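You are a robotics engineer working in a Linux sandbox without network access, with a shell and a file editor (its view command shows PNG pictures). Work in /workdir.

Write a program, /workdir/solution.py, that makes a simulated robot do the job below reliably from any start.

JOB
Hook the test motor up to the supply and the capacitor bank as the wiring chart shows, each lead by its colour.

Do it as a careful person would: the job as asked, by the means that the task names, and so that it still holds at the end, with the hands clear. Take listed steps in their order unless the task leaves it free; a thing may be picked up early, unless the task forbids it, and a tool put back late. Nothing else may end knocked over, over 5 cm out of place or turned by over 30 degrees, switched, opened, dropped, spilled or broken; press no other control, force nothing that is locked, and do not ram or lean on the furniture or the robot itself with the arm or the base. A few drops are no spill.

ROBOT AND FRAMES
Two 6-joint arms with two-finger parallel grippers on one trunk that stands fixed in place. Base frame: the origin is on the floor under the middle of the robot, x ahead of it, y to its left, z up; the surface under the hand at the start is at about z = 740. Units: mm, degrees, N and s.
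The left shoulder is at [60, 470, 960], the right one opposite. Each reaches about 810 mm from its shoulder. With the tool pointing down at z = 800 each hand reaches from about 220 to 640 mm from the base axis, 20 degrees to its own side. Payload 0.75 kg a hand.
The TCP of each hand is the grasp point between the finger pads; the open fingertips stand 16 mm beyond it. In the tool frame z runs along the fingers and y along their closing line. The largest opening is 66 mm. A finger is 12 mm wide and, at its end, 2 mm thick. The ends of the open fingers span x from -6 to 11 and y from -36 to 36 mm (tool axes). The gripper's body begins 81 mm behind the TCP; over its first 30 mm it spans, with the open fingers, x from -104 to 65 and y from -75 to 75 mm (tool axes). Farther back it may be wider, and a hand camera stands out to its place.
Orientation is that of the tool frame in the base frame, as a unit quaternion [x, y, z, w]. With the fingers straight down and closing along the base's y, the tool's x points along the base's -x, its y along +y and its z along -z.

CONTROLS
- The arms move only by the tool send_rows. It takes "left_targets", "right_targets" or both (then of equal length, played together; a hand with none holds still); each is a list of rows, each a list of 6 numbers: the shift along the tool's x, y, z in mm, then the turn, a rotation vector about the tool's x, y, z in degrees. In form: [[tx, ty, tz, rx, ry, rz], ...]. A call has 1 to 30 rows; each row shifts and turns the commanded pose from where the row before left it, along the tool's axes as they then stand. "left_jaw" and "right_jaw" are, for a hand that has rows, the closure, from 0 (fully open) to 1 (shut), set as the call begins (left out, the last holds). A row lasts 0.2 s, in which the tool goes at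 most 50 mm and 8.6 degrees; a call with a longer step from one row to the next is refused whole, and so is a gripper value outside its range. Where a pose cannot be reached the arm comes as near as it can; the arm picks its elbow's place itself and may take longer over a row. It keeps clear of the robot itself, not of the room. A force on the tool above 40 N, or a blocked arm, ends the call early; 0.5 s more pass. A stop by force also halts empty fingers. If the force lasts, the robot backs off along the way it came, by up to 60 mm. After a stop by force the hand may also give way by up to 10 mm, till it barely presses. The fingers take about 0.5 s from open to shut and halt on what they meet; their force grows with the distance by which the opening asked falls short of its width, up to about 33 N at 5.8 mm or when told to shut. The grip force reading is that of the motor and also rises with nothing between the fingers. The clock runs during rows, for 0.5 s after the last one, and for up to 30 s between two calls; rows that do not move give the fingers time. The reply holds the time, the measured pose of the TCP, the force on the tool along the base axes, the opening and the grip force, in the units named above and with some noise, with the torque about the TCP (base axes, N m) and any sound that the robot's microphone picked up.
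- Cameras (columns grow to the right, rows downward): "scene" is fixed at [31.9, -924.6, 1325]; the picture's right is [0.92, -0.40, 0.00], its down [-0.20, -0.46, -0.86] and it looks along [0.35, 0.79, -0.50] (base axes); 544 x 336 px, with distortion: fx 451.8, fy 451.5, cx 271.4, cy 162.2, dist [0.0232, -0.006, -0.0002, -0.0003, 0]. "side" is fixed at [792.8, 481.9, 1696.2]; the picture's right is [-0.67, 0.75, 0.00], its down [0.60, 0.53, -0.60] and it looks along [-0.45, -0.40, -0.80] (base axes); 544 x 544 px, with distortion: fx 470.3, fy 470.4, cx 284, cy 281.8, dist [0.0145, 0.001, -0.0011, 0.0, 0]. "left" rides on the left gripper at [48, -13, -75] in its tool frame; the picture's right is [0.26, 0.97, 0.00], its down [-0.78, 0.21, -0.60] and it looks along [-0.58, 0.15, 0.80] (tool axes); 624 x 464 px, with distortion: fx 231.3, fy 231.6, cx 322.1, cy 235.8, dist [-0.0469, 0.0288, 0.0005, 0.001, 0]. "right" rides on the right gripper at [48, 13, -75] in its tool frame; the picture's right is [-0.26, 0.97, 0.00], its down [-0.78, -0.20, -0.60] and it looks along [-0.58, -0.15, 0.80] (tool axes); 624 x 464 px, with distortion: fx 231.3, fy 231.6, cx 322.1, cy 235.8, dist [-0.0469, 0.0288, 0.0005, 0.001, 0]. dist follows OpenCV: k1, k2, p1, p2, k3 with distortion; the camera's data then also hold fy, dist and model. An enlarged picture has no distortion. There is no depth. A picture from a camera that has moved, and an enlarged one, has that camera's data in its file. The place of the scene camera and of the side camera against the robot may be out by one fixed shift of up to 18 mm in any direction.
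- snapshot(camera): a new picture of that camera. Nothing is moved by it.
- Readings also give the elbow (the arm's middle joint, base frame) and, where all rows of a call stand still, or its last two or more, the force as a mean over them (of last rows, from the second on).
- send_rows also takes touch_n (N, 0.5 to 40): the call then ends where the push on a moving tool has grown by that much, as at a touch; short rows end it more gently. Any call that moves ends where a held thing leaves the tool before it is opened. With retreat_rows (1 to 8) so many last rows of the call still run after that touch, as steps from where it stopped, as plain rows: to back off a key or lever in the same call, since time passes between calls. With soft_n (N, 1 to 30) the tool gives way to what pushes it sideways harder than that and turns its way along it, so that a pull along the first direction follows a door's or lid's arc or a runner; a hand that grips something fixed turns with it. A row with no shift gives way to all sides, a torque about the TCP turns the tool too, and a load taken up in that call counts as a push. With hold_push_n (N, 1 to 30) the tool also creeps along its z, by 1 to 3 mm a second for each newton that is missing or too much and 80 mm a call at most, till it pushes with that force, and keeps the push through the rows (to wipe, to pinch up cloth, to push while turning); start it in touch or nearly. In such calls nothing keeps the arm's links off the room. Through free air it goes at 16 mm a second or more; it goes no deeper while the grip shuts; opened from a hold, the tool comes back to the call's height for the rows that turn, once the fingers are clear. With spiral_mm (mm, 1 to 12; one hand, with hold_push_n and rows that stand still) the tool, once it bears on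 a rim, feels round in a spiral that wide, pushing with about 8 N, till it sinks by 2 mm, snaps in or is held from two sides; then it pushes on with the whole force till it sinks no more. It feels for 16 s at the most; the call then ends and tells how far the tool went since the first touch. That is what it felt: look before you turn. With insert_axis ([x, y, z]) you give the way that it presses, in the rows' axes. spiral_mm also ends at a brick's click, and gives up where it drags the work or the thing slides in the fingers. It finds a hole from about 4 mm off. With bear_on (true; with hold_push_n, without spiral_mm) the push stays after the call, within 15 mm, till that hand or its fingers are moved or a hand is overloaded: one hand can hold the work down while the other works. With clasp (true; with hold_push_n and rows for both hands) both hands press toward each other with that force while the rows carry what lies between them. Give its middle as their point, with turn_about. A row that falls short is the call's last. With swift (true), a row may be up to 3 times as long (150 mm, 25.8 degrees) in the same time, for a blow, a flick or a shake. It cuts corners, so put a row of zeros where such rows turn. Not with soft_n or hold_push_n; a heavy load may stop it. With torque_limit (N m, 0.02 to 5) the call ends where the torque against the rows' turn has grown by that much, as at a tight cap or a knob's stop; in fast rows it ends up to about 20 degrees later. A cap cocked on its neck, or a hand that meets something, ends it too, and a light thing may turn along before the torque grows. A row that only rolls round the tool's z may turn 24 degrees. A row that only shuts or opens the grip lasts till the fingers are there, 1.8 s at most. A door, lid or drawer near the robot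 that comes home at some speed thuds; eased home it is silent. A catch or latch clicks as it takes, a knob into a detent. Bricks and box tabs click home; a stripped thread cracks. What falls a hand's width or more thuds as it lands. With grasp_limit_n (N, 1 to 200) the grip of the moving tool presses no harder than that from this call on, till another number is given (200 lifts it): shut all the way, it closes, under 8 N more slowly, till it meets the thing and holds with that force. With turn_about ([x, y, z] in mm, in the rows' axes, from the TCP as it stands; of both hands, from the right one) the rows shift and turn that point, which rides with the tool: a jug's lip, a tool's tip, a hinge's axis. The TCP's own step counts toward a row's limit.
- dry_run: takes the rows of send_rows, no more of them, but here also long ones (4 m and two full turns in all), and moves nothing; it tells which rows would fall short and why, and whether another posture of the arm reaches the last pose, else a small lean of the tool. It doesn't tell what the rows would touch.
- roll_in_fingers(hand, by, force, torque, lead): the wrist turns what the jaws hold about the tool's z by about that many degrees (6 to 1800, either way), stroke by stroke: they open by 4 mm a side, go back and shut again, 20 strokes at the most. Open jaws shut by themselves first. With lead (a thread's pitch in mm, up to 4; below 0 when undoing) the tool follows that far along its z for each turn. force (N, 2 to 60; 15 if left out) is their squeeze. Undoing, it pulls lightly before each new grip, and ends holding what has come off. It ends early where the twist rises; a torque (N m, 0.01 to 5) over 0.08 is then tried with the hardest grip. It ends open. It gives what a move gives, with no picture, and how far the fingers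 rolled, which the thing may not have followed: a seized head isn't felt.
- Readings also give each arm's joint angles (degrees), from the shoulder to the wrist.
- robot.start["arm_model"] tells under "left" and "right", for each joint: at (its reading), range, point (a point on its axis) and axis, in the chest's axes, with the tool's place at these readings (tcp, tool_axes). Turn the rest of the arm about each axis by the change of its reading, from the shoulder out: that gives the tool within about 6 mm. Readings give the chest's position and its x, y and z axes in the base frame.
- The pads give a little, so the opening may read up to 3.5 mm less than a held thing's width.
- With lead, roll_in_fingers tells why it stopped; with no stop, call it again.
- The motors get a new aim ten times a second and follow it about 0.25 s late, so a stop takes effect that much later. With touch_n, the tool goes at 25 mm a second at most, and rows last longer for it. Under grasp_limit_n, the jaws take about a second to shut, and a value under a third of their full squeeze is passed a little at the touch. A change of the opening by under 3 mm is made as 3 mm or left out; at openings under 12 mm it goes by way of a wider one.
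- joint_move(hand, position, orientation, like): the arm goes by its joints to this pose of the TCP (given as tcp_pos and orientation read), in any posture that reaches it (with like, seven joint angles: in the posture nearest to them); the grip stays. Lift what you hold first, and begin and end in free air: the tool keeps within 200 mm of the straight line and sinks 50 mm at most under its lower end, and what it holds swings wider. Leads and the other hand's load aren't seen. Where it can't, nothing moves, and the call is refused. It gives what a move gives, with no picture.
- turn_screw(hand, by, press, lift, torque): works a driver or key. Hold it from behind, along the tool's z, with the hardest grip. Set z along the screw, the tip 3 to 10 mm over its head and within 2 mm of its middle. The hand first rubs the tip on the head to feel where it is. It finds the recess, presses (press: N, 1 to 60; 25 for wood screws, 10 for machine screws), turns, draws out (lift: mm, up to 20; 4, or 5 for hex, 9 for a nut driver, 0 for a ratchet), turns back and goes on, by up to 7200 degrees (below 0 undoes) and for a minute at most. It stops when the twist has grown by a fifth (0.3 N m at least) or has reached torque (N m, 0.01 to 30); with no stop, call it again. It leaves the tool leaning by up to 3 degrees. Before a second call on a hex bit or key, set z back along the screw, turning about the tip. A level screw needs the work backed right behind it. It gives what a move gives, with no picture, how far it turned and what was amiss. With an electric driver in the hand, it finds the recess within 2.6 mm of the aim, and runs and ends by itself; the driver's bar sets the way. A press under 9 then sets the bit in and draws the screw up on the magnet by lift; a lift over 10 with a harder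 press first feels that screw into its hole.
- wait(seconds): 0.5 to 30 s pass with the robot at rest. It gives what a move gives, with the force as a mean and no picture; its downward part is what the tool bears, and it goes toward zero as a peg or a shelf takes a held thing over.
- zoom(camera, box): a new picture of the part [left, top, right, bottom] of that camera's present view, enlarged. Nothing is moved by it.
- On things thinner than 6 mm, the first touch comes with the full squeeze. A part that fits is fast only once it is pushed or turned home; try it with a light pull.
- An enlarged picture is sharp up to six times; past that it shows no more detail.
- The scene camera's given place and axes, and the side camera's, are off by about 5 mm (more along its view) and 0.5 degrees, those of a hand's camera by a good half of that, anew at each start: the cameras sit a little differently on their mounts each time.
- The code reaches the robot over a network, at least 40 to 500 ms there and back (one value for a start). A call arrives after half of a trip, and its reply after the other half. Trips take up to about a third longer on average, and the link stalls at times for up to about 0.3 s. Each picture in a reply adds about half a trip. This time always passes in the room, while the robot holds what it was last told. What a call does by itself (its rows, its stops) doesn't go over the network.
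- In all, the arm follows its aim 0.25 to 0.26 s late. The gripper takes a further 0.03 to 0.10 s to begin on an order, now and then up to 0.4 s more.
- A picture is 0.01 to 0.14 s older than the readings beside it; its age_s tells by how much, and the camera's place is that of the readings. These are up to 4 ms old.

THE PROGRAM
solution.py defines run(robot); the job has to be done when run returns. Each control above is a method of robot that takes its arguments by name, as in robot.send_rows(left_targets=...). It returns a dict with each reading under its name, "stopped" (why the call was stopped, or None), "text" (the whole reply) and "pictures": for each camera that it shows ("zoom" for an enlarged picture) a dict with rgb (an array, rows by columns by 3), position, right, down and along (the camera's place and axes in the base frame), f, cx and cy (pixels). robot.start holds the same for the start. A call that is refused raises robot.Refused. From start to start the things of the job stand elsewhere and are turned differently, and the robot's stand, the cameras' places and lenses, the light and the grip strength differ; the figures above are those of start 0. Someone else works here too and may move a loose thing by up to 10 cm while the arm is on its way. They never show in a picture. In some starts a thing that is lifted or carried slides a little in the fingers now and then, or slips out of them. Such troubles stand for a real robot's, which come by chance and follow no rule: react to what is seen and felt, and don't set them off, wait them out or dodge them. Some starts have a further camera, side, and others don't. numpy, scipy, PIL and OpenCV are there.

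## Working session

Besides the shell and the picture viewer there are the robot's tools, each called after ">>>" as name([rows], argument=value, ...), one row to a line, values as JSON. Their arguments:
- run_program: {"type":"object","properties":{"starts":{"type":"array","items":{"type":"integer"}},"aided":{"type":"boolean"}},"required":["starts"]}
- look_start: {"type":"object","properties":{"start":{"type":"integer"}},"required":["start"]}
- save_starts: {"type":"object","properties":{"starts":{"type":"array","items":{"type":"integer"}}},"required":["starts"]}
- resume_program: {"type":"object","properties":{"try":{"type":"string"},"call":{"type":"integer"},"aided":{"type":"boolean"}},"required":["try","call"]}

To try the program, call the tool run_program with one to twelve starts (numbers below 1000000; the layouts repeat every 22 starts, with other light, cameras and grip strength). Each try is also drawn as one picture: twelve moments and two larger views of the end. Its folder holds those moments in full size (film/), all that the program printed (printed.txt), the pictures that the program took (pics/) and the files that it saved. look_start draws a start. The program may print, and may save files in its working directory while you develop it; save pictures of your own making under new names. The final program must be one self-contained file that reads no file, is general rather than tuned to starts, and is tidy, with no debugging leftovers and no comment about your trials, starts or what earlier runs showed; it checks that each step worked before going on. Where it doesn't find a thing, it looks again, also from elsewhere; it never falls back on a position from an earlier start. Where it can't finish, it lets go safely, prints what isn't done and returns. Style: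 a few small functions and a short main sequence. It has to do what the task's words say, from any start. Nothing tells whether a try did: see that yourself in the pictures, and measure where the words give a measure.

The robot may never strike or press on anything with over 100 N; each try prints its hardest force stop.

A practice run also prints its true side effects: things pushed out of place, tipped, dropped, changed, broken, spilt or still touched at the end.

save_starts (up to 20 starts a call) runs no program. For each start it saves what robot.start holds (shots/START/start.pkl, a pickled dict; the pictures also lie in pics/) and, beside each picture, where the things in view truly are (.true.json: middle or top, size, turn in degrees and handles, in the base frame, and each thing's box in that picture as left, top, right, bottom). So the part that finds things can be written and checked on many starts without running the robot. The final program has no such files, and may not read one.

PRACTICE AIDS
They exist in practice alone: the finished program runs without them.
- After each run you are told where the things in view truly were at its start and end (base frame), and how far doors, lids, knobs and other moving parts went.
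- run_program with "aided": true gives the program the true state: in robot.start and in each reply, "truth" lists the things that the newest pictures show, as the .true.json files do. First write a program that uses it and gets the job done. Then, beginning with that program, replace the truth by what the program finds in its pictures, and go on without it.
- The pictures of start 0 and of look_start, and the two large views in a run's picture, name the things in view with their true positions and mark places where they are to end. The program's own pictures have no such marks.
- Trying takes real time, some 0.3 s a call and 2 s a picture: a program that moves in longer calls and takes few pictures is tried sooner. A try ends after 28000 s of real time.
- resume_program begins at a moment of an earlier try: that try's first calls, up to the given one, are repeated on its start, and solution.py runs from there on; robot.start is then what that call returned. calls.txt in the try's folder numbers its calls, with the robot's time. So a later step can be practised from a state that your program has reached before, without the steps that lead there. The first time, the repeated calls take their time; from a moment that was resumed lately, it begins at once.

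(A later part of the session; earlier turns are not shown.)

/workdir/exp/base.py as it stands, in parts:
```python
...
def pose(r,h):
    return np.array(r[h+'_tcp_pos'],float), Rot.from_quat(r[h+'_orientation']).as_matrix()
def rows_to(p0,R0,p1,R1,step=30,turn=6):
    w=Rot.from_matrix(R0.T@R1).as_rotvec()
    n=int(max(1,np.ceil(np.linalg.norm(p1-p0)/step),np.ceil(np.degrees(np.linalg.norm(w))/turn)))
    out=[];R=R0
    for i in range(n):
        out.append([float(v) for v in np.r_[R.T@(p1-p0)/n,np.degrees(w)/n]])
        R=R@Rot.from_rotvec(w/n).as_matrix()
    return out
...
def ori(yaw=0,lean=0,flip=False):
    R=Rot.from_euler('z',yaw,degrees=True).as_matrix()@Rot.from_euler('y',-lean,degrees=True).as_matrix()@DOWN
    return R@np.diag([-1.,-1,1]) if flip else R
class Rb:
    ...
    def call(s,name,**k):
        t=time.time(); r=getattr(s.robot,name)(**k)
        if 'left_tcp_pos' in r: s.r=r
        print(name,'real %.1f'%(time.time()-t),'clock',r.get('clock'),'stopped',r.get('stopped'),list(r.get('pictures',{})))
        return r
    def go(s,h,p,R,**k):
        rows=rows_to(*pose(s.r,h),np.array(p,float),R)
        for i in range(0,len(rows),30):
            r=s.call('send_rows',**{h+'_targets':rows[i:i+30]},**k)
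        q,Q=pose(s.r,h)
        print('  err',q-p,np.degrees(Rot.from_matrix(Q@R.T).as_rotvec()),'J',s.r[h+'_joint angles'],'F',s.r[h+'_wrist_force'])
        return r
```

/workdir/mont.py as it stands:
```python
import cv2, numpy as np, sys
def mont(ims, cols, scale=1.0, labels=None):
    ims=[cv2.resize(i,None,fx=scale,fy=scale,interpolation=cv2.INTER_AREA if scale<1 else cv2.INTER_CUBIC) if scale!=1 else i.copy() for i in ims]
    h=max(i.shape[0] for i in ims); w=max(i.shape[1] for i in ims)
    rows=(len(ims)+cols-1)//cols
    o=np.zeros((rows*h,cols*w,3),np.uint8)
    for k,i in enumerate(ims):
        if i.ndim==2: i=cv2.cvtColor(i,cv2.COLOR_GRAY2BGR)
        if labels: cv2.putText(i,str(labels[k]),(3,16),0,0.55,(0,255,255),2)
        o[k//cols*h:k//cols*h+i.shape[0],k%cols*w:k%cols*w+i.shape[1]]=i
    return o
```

View /workdir/runs/003_start0/film.png

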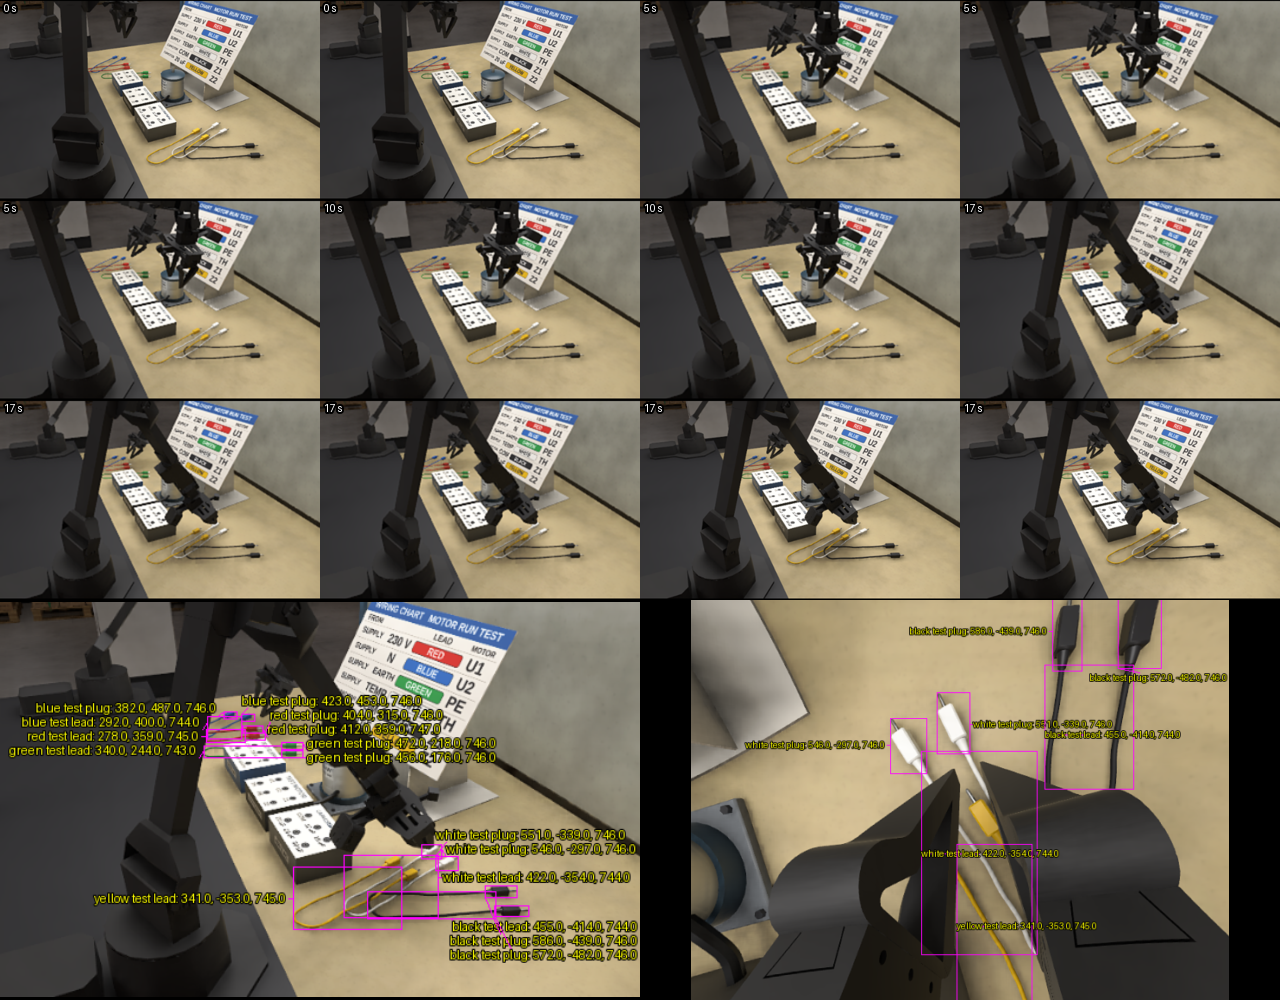

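```bash
cd /workdir; python3 -c "
from mont import *
n=['003_left','004_zoom','007_left','008_zoom','012_left','013_zoom','016_right','017_zoom','020_right']
cv2.imwrite('v/a.png',mont([cv2.imread(f'runs/003_start0/pics/{s}.png') for s in n],3,1,n))
"
```

```text
(no output)
```

View /workdir/v/a.png

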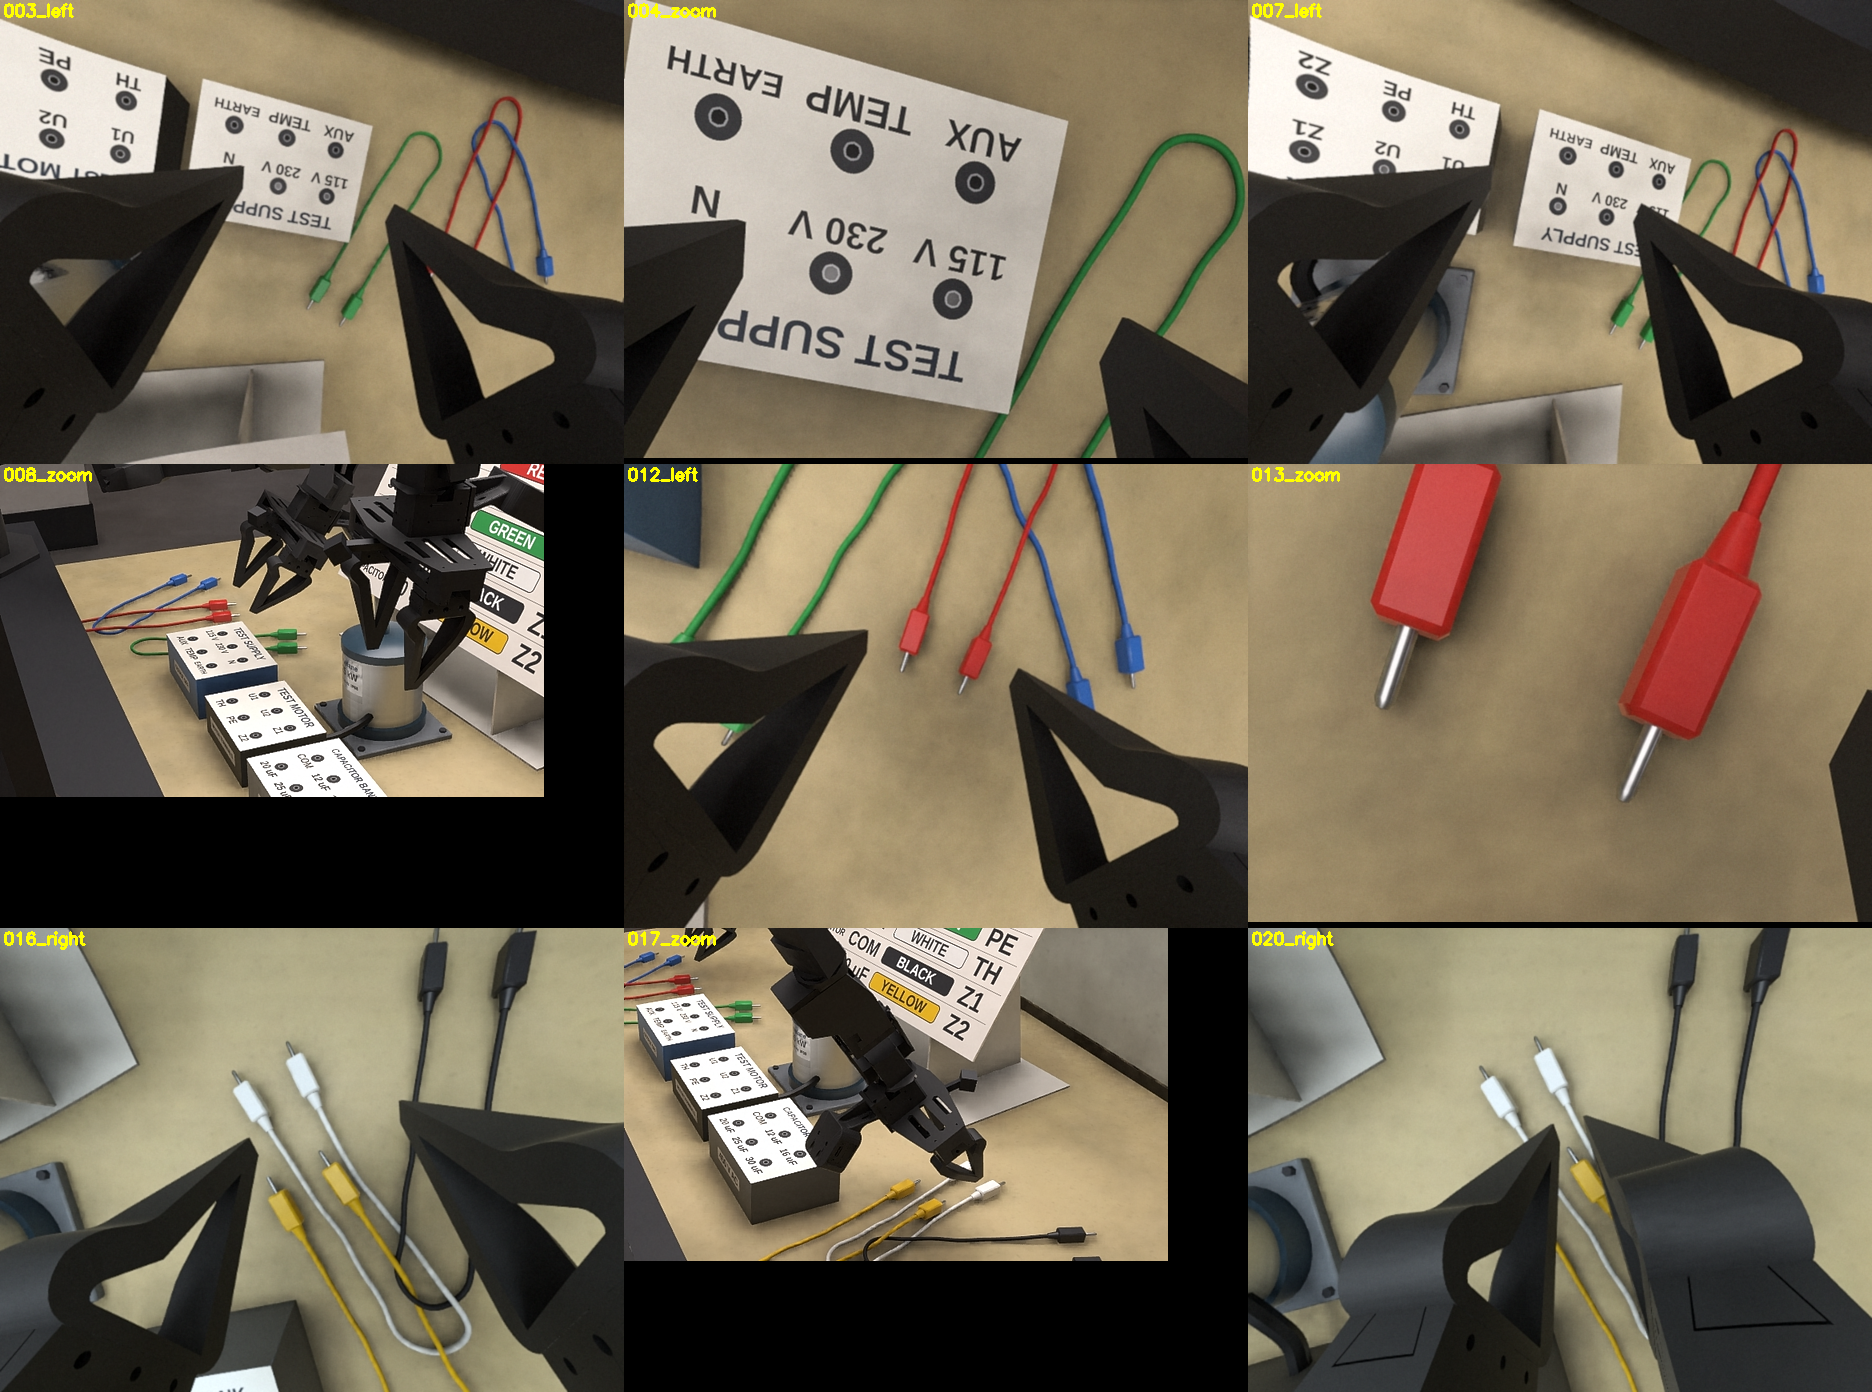

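```bash
cd /workdir; cat > ortho.py <<'E'
import pickle, numpy as np, cv2
from mont import mont
def project(pic,P):
    d=P-pic['position']; z=d@pic['along']; x=d@pic['right']/z; y=d@pic['down']/z
    if 'dist' in pic:
        k1,k2,p1,p2,k3=pic['dist']; r=x*x+y*y; g=1+k1*r+k2*r*r+k3*r**3
        x,y=x*g+2*p1*x*y+p2*(r+2*x*x), y*g+p1*(r+2*y*y)+2*p2*x*y
    return np.stack([pic['f']*x+pic['cx'],pic.get('fy',pic['f'])*y+pic['cy']],-1)
def ortho(pic,x0,x1,y0,y1,z,s):
    X,Y=np.meshgrid(np.arange(x1,x0,-1/s),np.arange(y1,y0,-1/s),indexing='ij')
    uv=project(pic,np.stack([X,Y,np.full_like(X,z)],-1)).astype(np.float32)
    return cv2.remap(pic['rgb'],uv[...,0],uv[...,1],cv2.INTER_CUBIC)
if __name__=='__main__':
    for a,S in enumerate([range(0,11),range(11,22)]):
        ims=[]
        for s in S:
            st=pickle.load(open(f'shots/{s}/start.pkl','rb'))
            for c in ('left','right','side'):
                ims.append(ortho(st['pictures'][c],270,490,-280,280,785,1.1)[...,::-1].copy())
        cv2.imwrite(f'v/box{a}.png',mont(ims,3,1,[s for s in S for _ in range(3)]))
E
python3 ortho.py
```

```text
(no output)
```

View /workdir/v/box0.png

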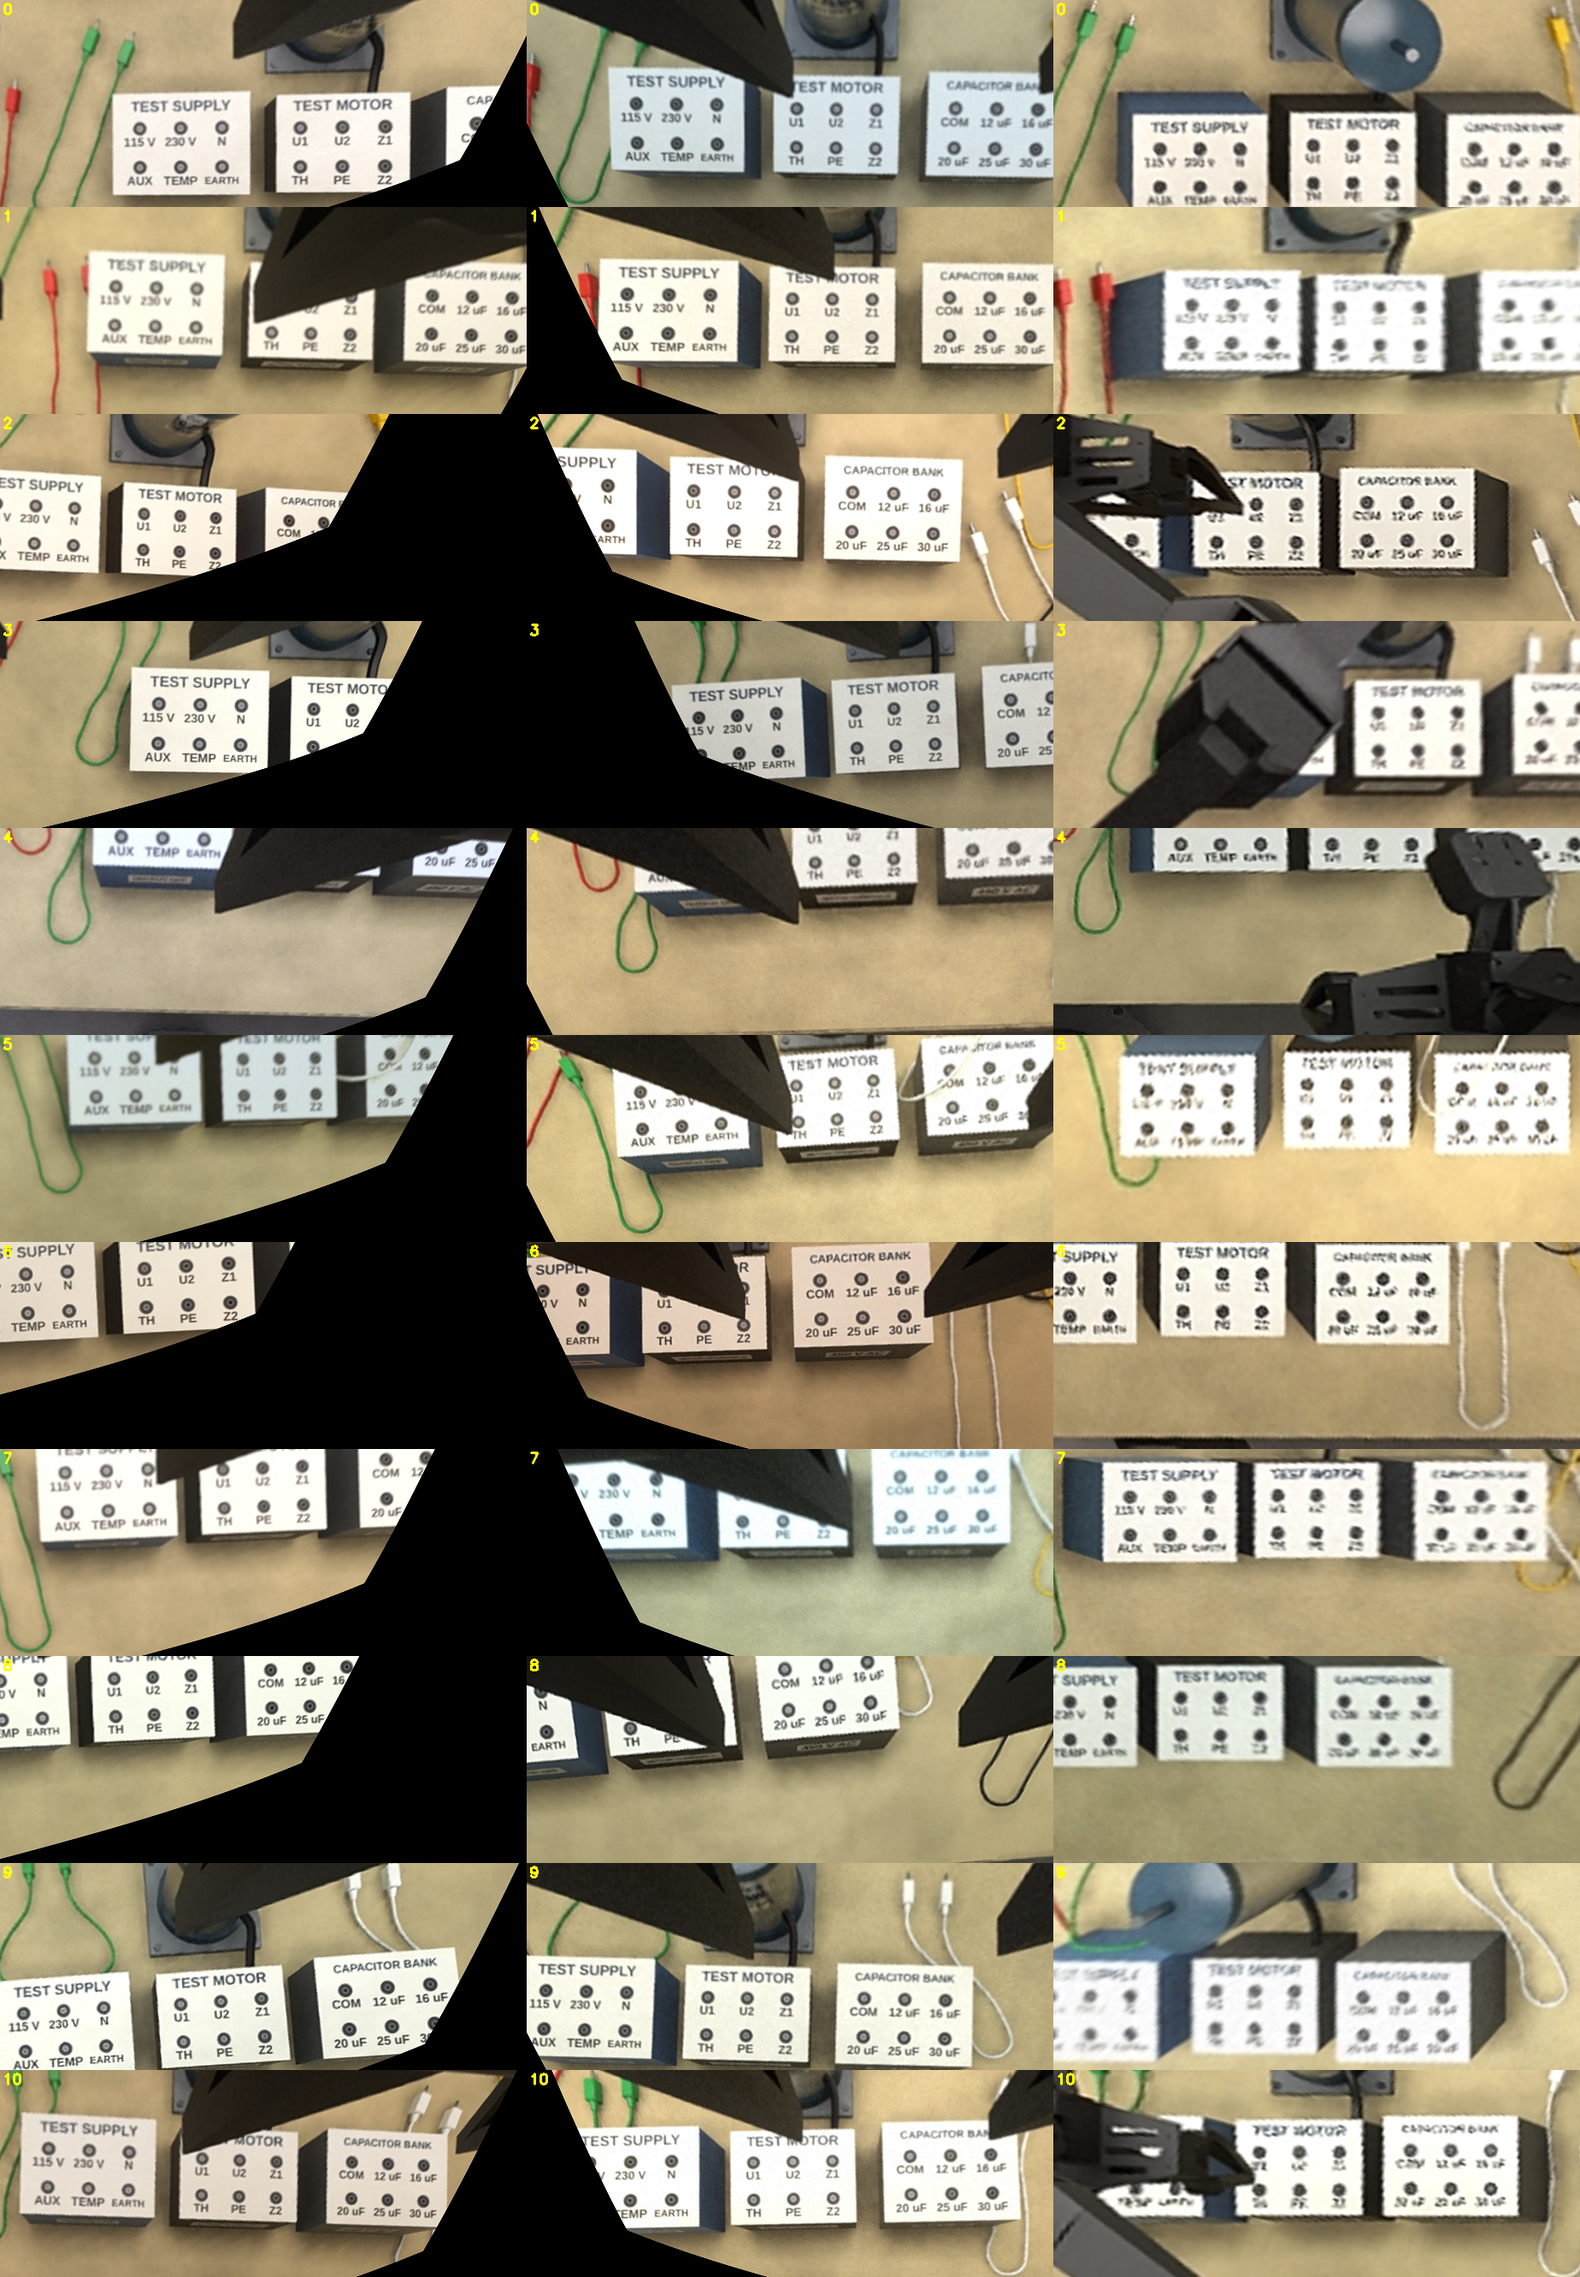

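View /workdir/v/box1.png

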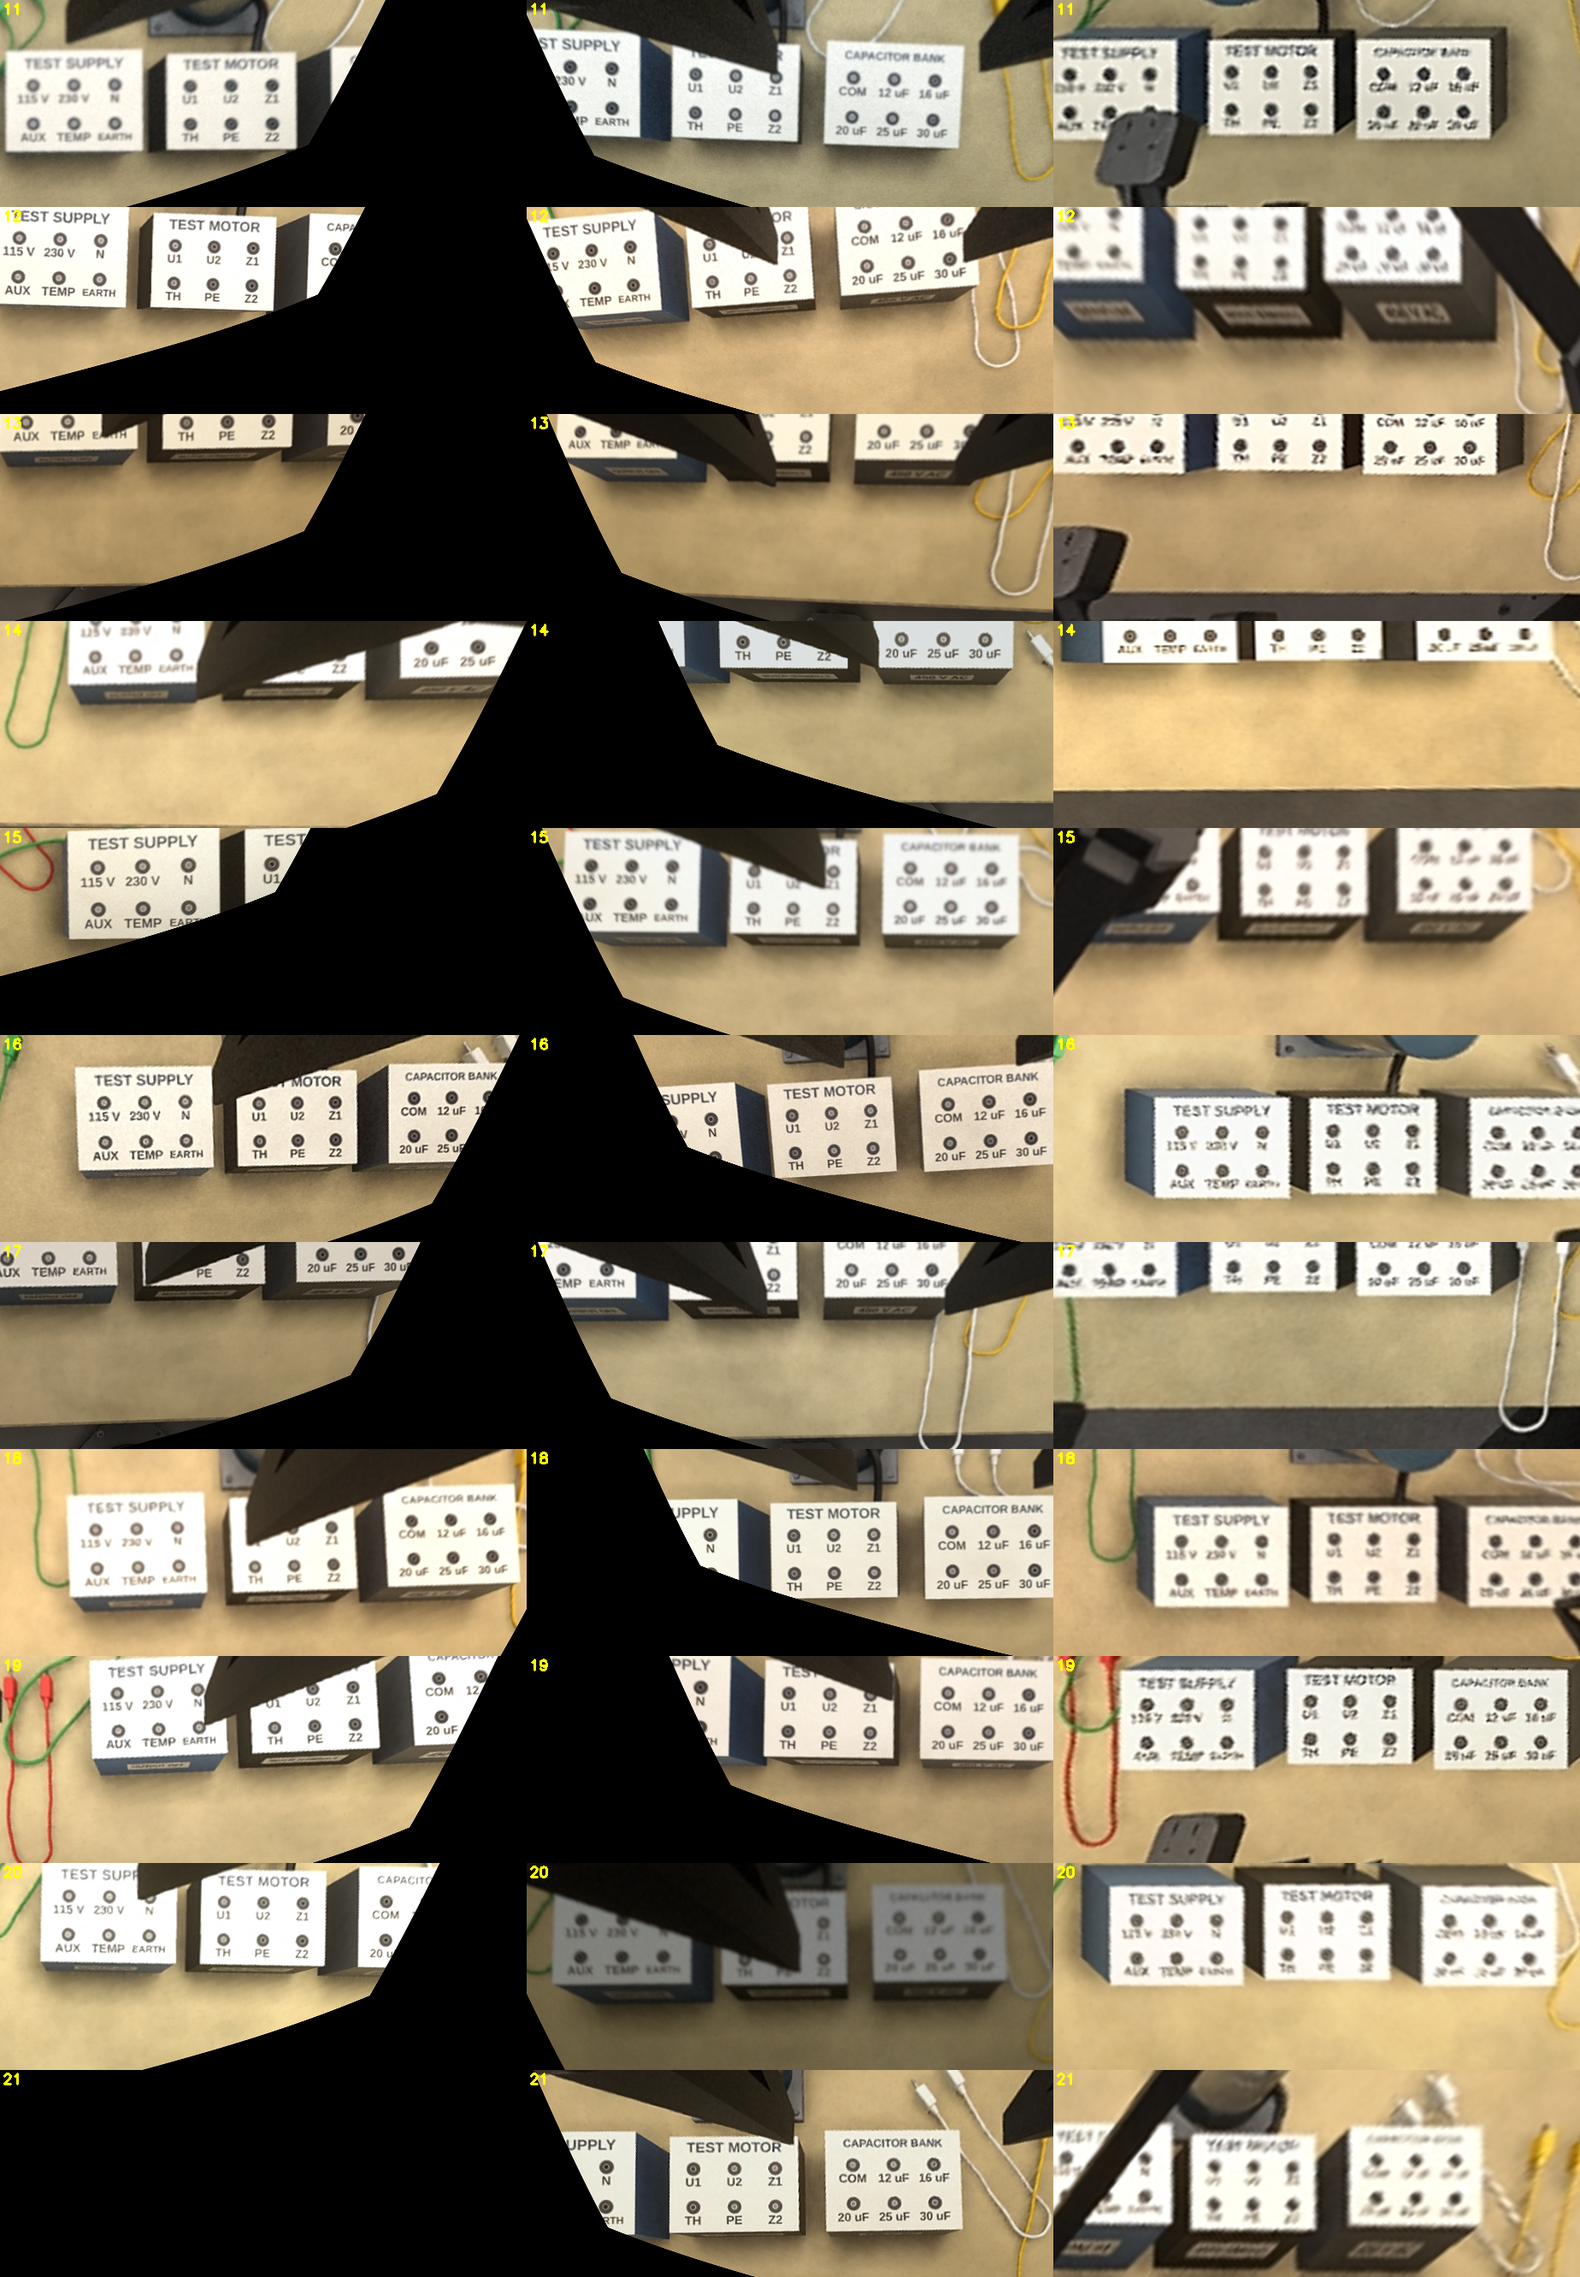

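```bash
cd /workdir
cat >> exp/base.py <<'E'
def Rz(a): c,s=np.cos(np.radians(a)),np.sin(np.radians(a)); return np.array([[c,-s,0],[s,c,0],[0,0,1]])
def Ry(a): c,s=np.cos(np.radians(a)),np.sin(np.radians(a)); return np.array([[c,0,s],[0,1,0],[-s,0,c]])
SG={'left':-1,'right':1}
def fk(h,q):
    s=SG[h]; A=Rz(s*q[0]); F=A@Ry(q[1]+q[2]); R=F@Rz(s*q[3])@Ry(q[4])@Rz(s*q[5])
    return np.array([60,-470.*s,960])+A@Ry(q[1])@[60,0,300]+F[:,2]*300+R[:,2]*199.7,R
def ik(h,p,R,like):
    s=SG[h]; w=p-R[:,2]*199.7-[60,-470.*s,960]; q1=np.degrees(np.arctan2(w[1],w[0])); d=np.linalg.norm(w); L=np.hypot(60,300)
    pol=np.degrees(np.arctan2(np.hypot(w[0],w[1]),w[2]))
    a=np.degrees(np.arccos((L*L+d*d-9e4)/(2*L*d))); b=np.degrees(np.arccos((9e4+d*d-L*L)/(600*d)))
    q2=pol-a-11.31; M=(Rz(q1)@Ry(pol+b)).T@R
    e=Rot.from_matrix(M).as_euler('ZYZ',degrees=True); best=None
    for c in (e,[e[0]+180,-e[1],e[2]+180]):
        q=np.array([s*q1,q2,pol+b-q2,s*c[0],c[1],s*c[2]]); q=(q+180)%360-180
        if best is None or np.abs(q-like).sum()<np.abs(best-like).sum(): best=q
    return best
def joints(r,h): return np.delete(np.array(r[h+'_joint angles'],float),2)
def jm(b,h,p,R,like):
    q=ik(h,np.array(p,float),R,np.array(like,float))
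    b.call('joint_move',hand=h,position=[float(v) for v in p],orientation=[float(v) for v in Rot.from_matrix(R).as_quat()],like=[float(v) for v in np.insert(q,2,0)])
    return q
E
cat exp/base.py > solution.py; cat >> solution.py <<'E'
import pickle
def run(robot):
    b=Rb(robot); log=[]
    b.go('right',[350,-450,1000],ori(0,0))
    h='left'
    print(fk(h,joints(b.r,h))[0],pose(b.r,h)[0])
    qc=jm(b,h,[380,60,900],ori(-20,55),[50,20,100,90,40,-70]); print(qc,joints(b.r,h))
    for t in range(4):
        r=robot.wait(seconds=1); print('wait',joints(r,h)-qc)
    q0=qc.copy()
    seq=[.5,1,1.5,2,3,4,3.5,3,2.5,2,1,0,-1,-2,-4,-3.5,-3,-2.5,-2,-1,0,1,2,2,2,2]
    for a in seq:
        q=q0+a
        r=robot.send_rows(left_targets=rows_to(*fk(h,qc),*fk(h,q))); qc=q
        print(a,r['clock'],joints(r,h)-q0,joints(r,h)-qc,r[h+'_wrist_force'])
    for amp in ([3,-2.4,1.8,-1.3,.9,-.5,.2,0],[-3,2.4,-1.8,1.3,-.9,.5,-.2,0]):
        rows=[]
        for a in amp:
            q=q0+a; rows+=rows_to(*fk(h,qc),*fk(h,q),50,8); qc=q
        r=robot.send_rows(left_targets=rows); print('dither',r['clock'],joints(r,h)-qc)
    r=robot.joint_move(hand=h,position=list(fk(h,q0+3)[0]),orientation=list(Rot.from_matrix(fk(h,q0+3)[1]).as_quat())); print('jm',r['clock'],joints(r,h)-q0-3,r['text'][:200])
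    r=robot.joint_move(hand=h,position=list(fk(h,q0+2.7)[0]),orientation=list(Rot.from_matrix(fk(h,q0+2.7)[1]).as_quat())); print('jm',r['clock'],joints(r,h)-q0-2.7)
    r=robot.send_rows(left_targets=[[0]*6]*3); print('zero',r['clock'],joints(r,h)-q0-2.7)
    r=robot.send_rows(left_targets=[[0]*6]*10); print('zero',r['clock'],joints(r,h)-q0-2.7)
E
```

```text
(no output)
```

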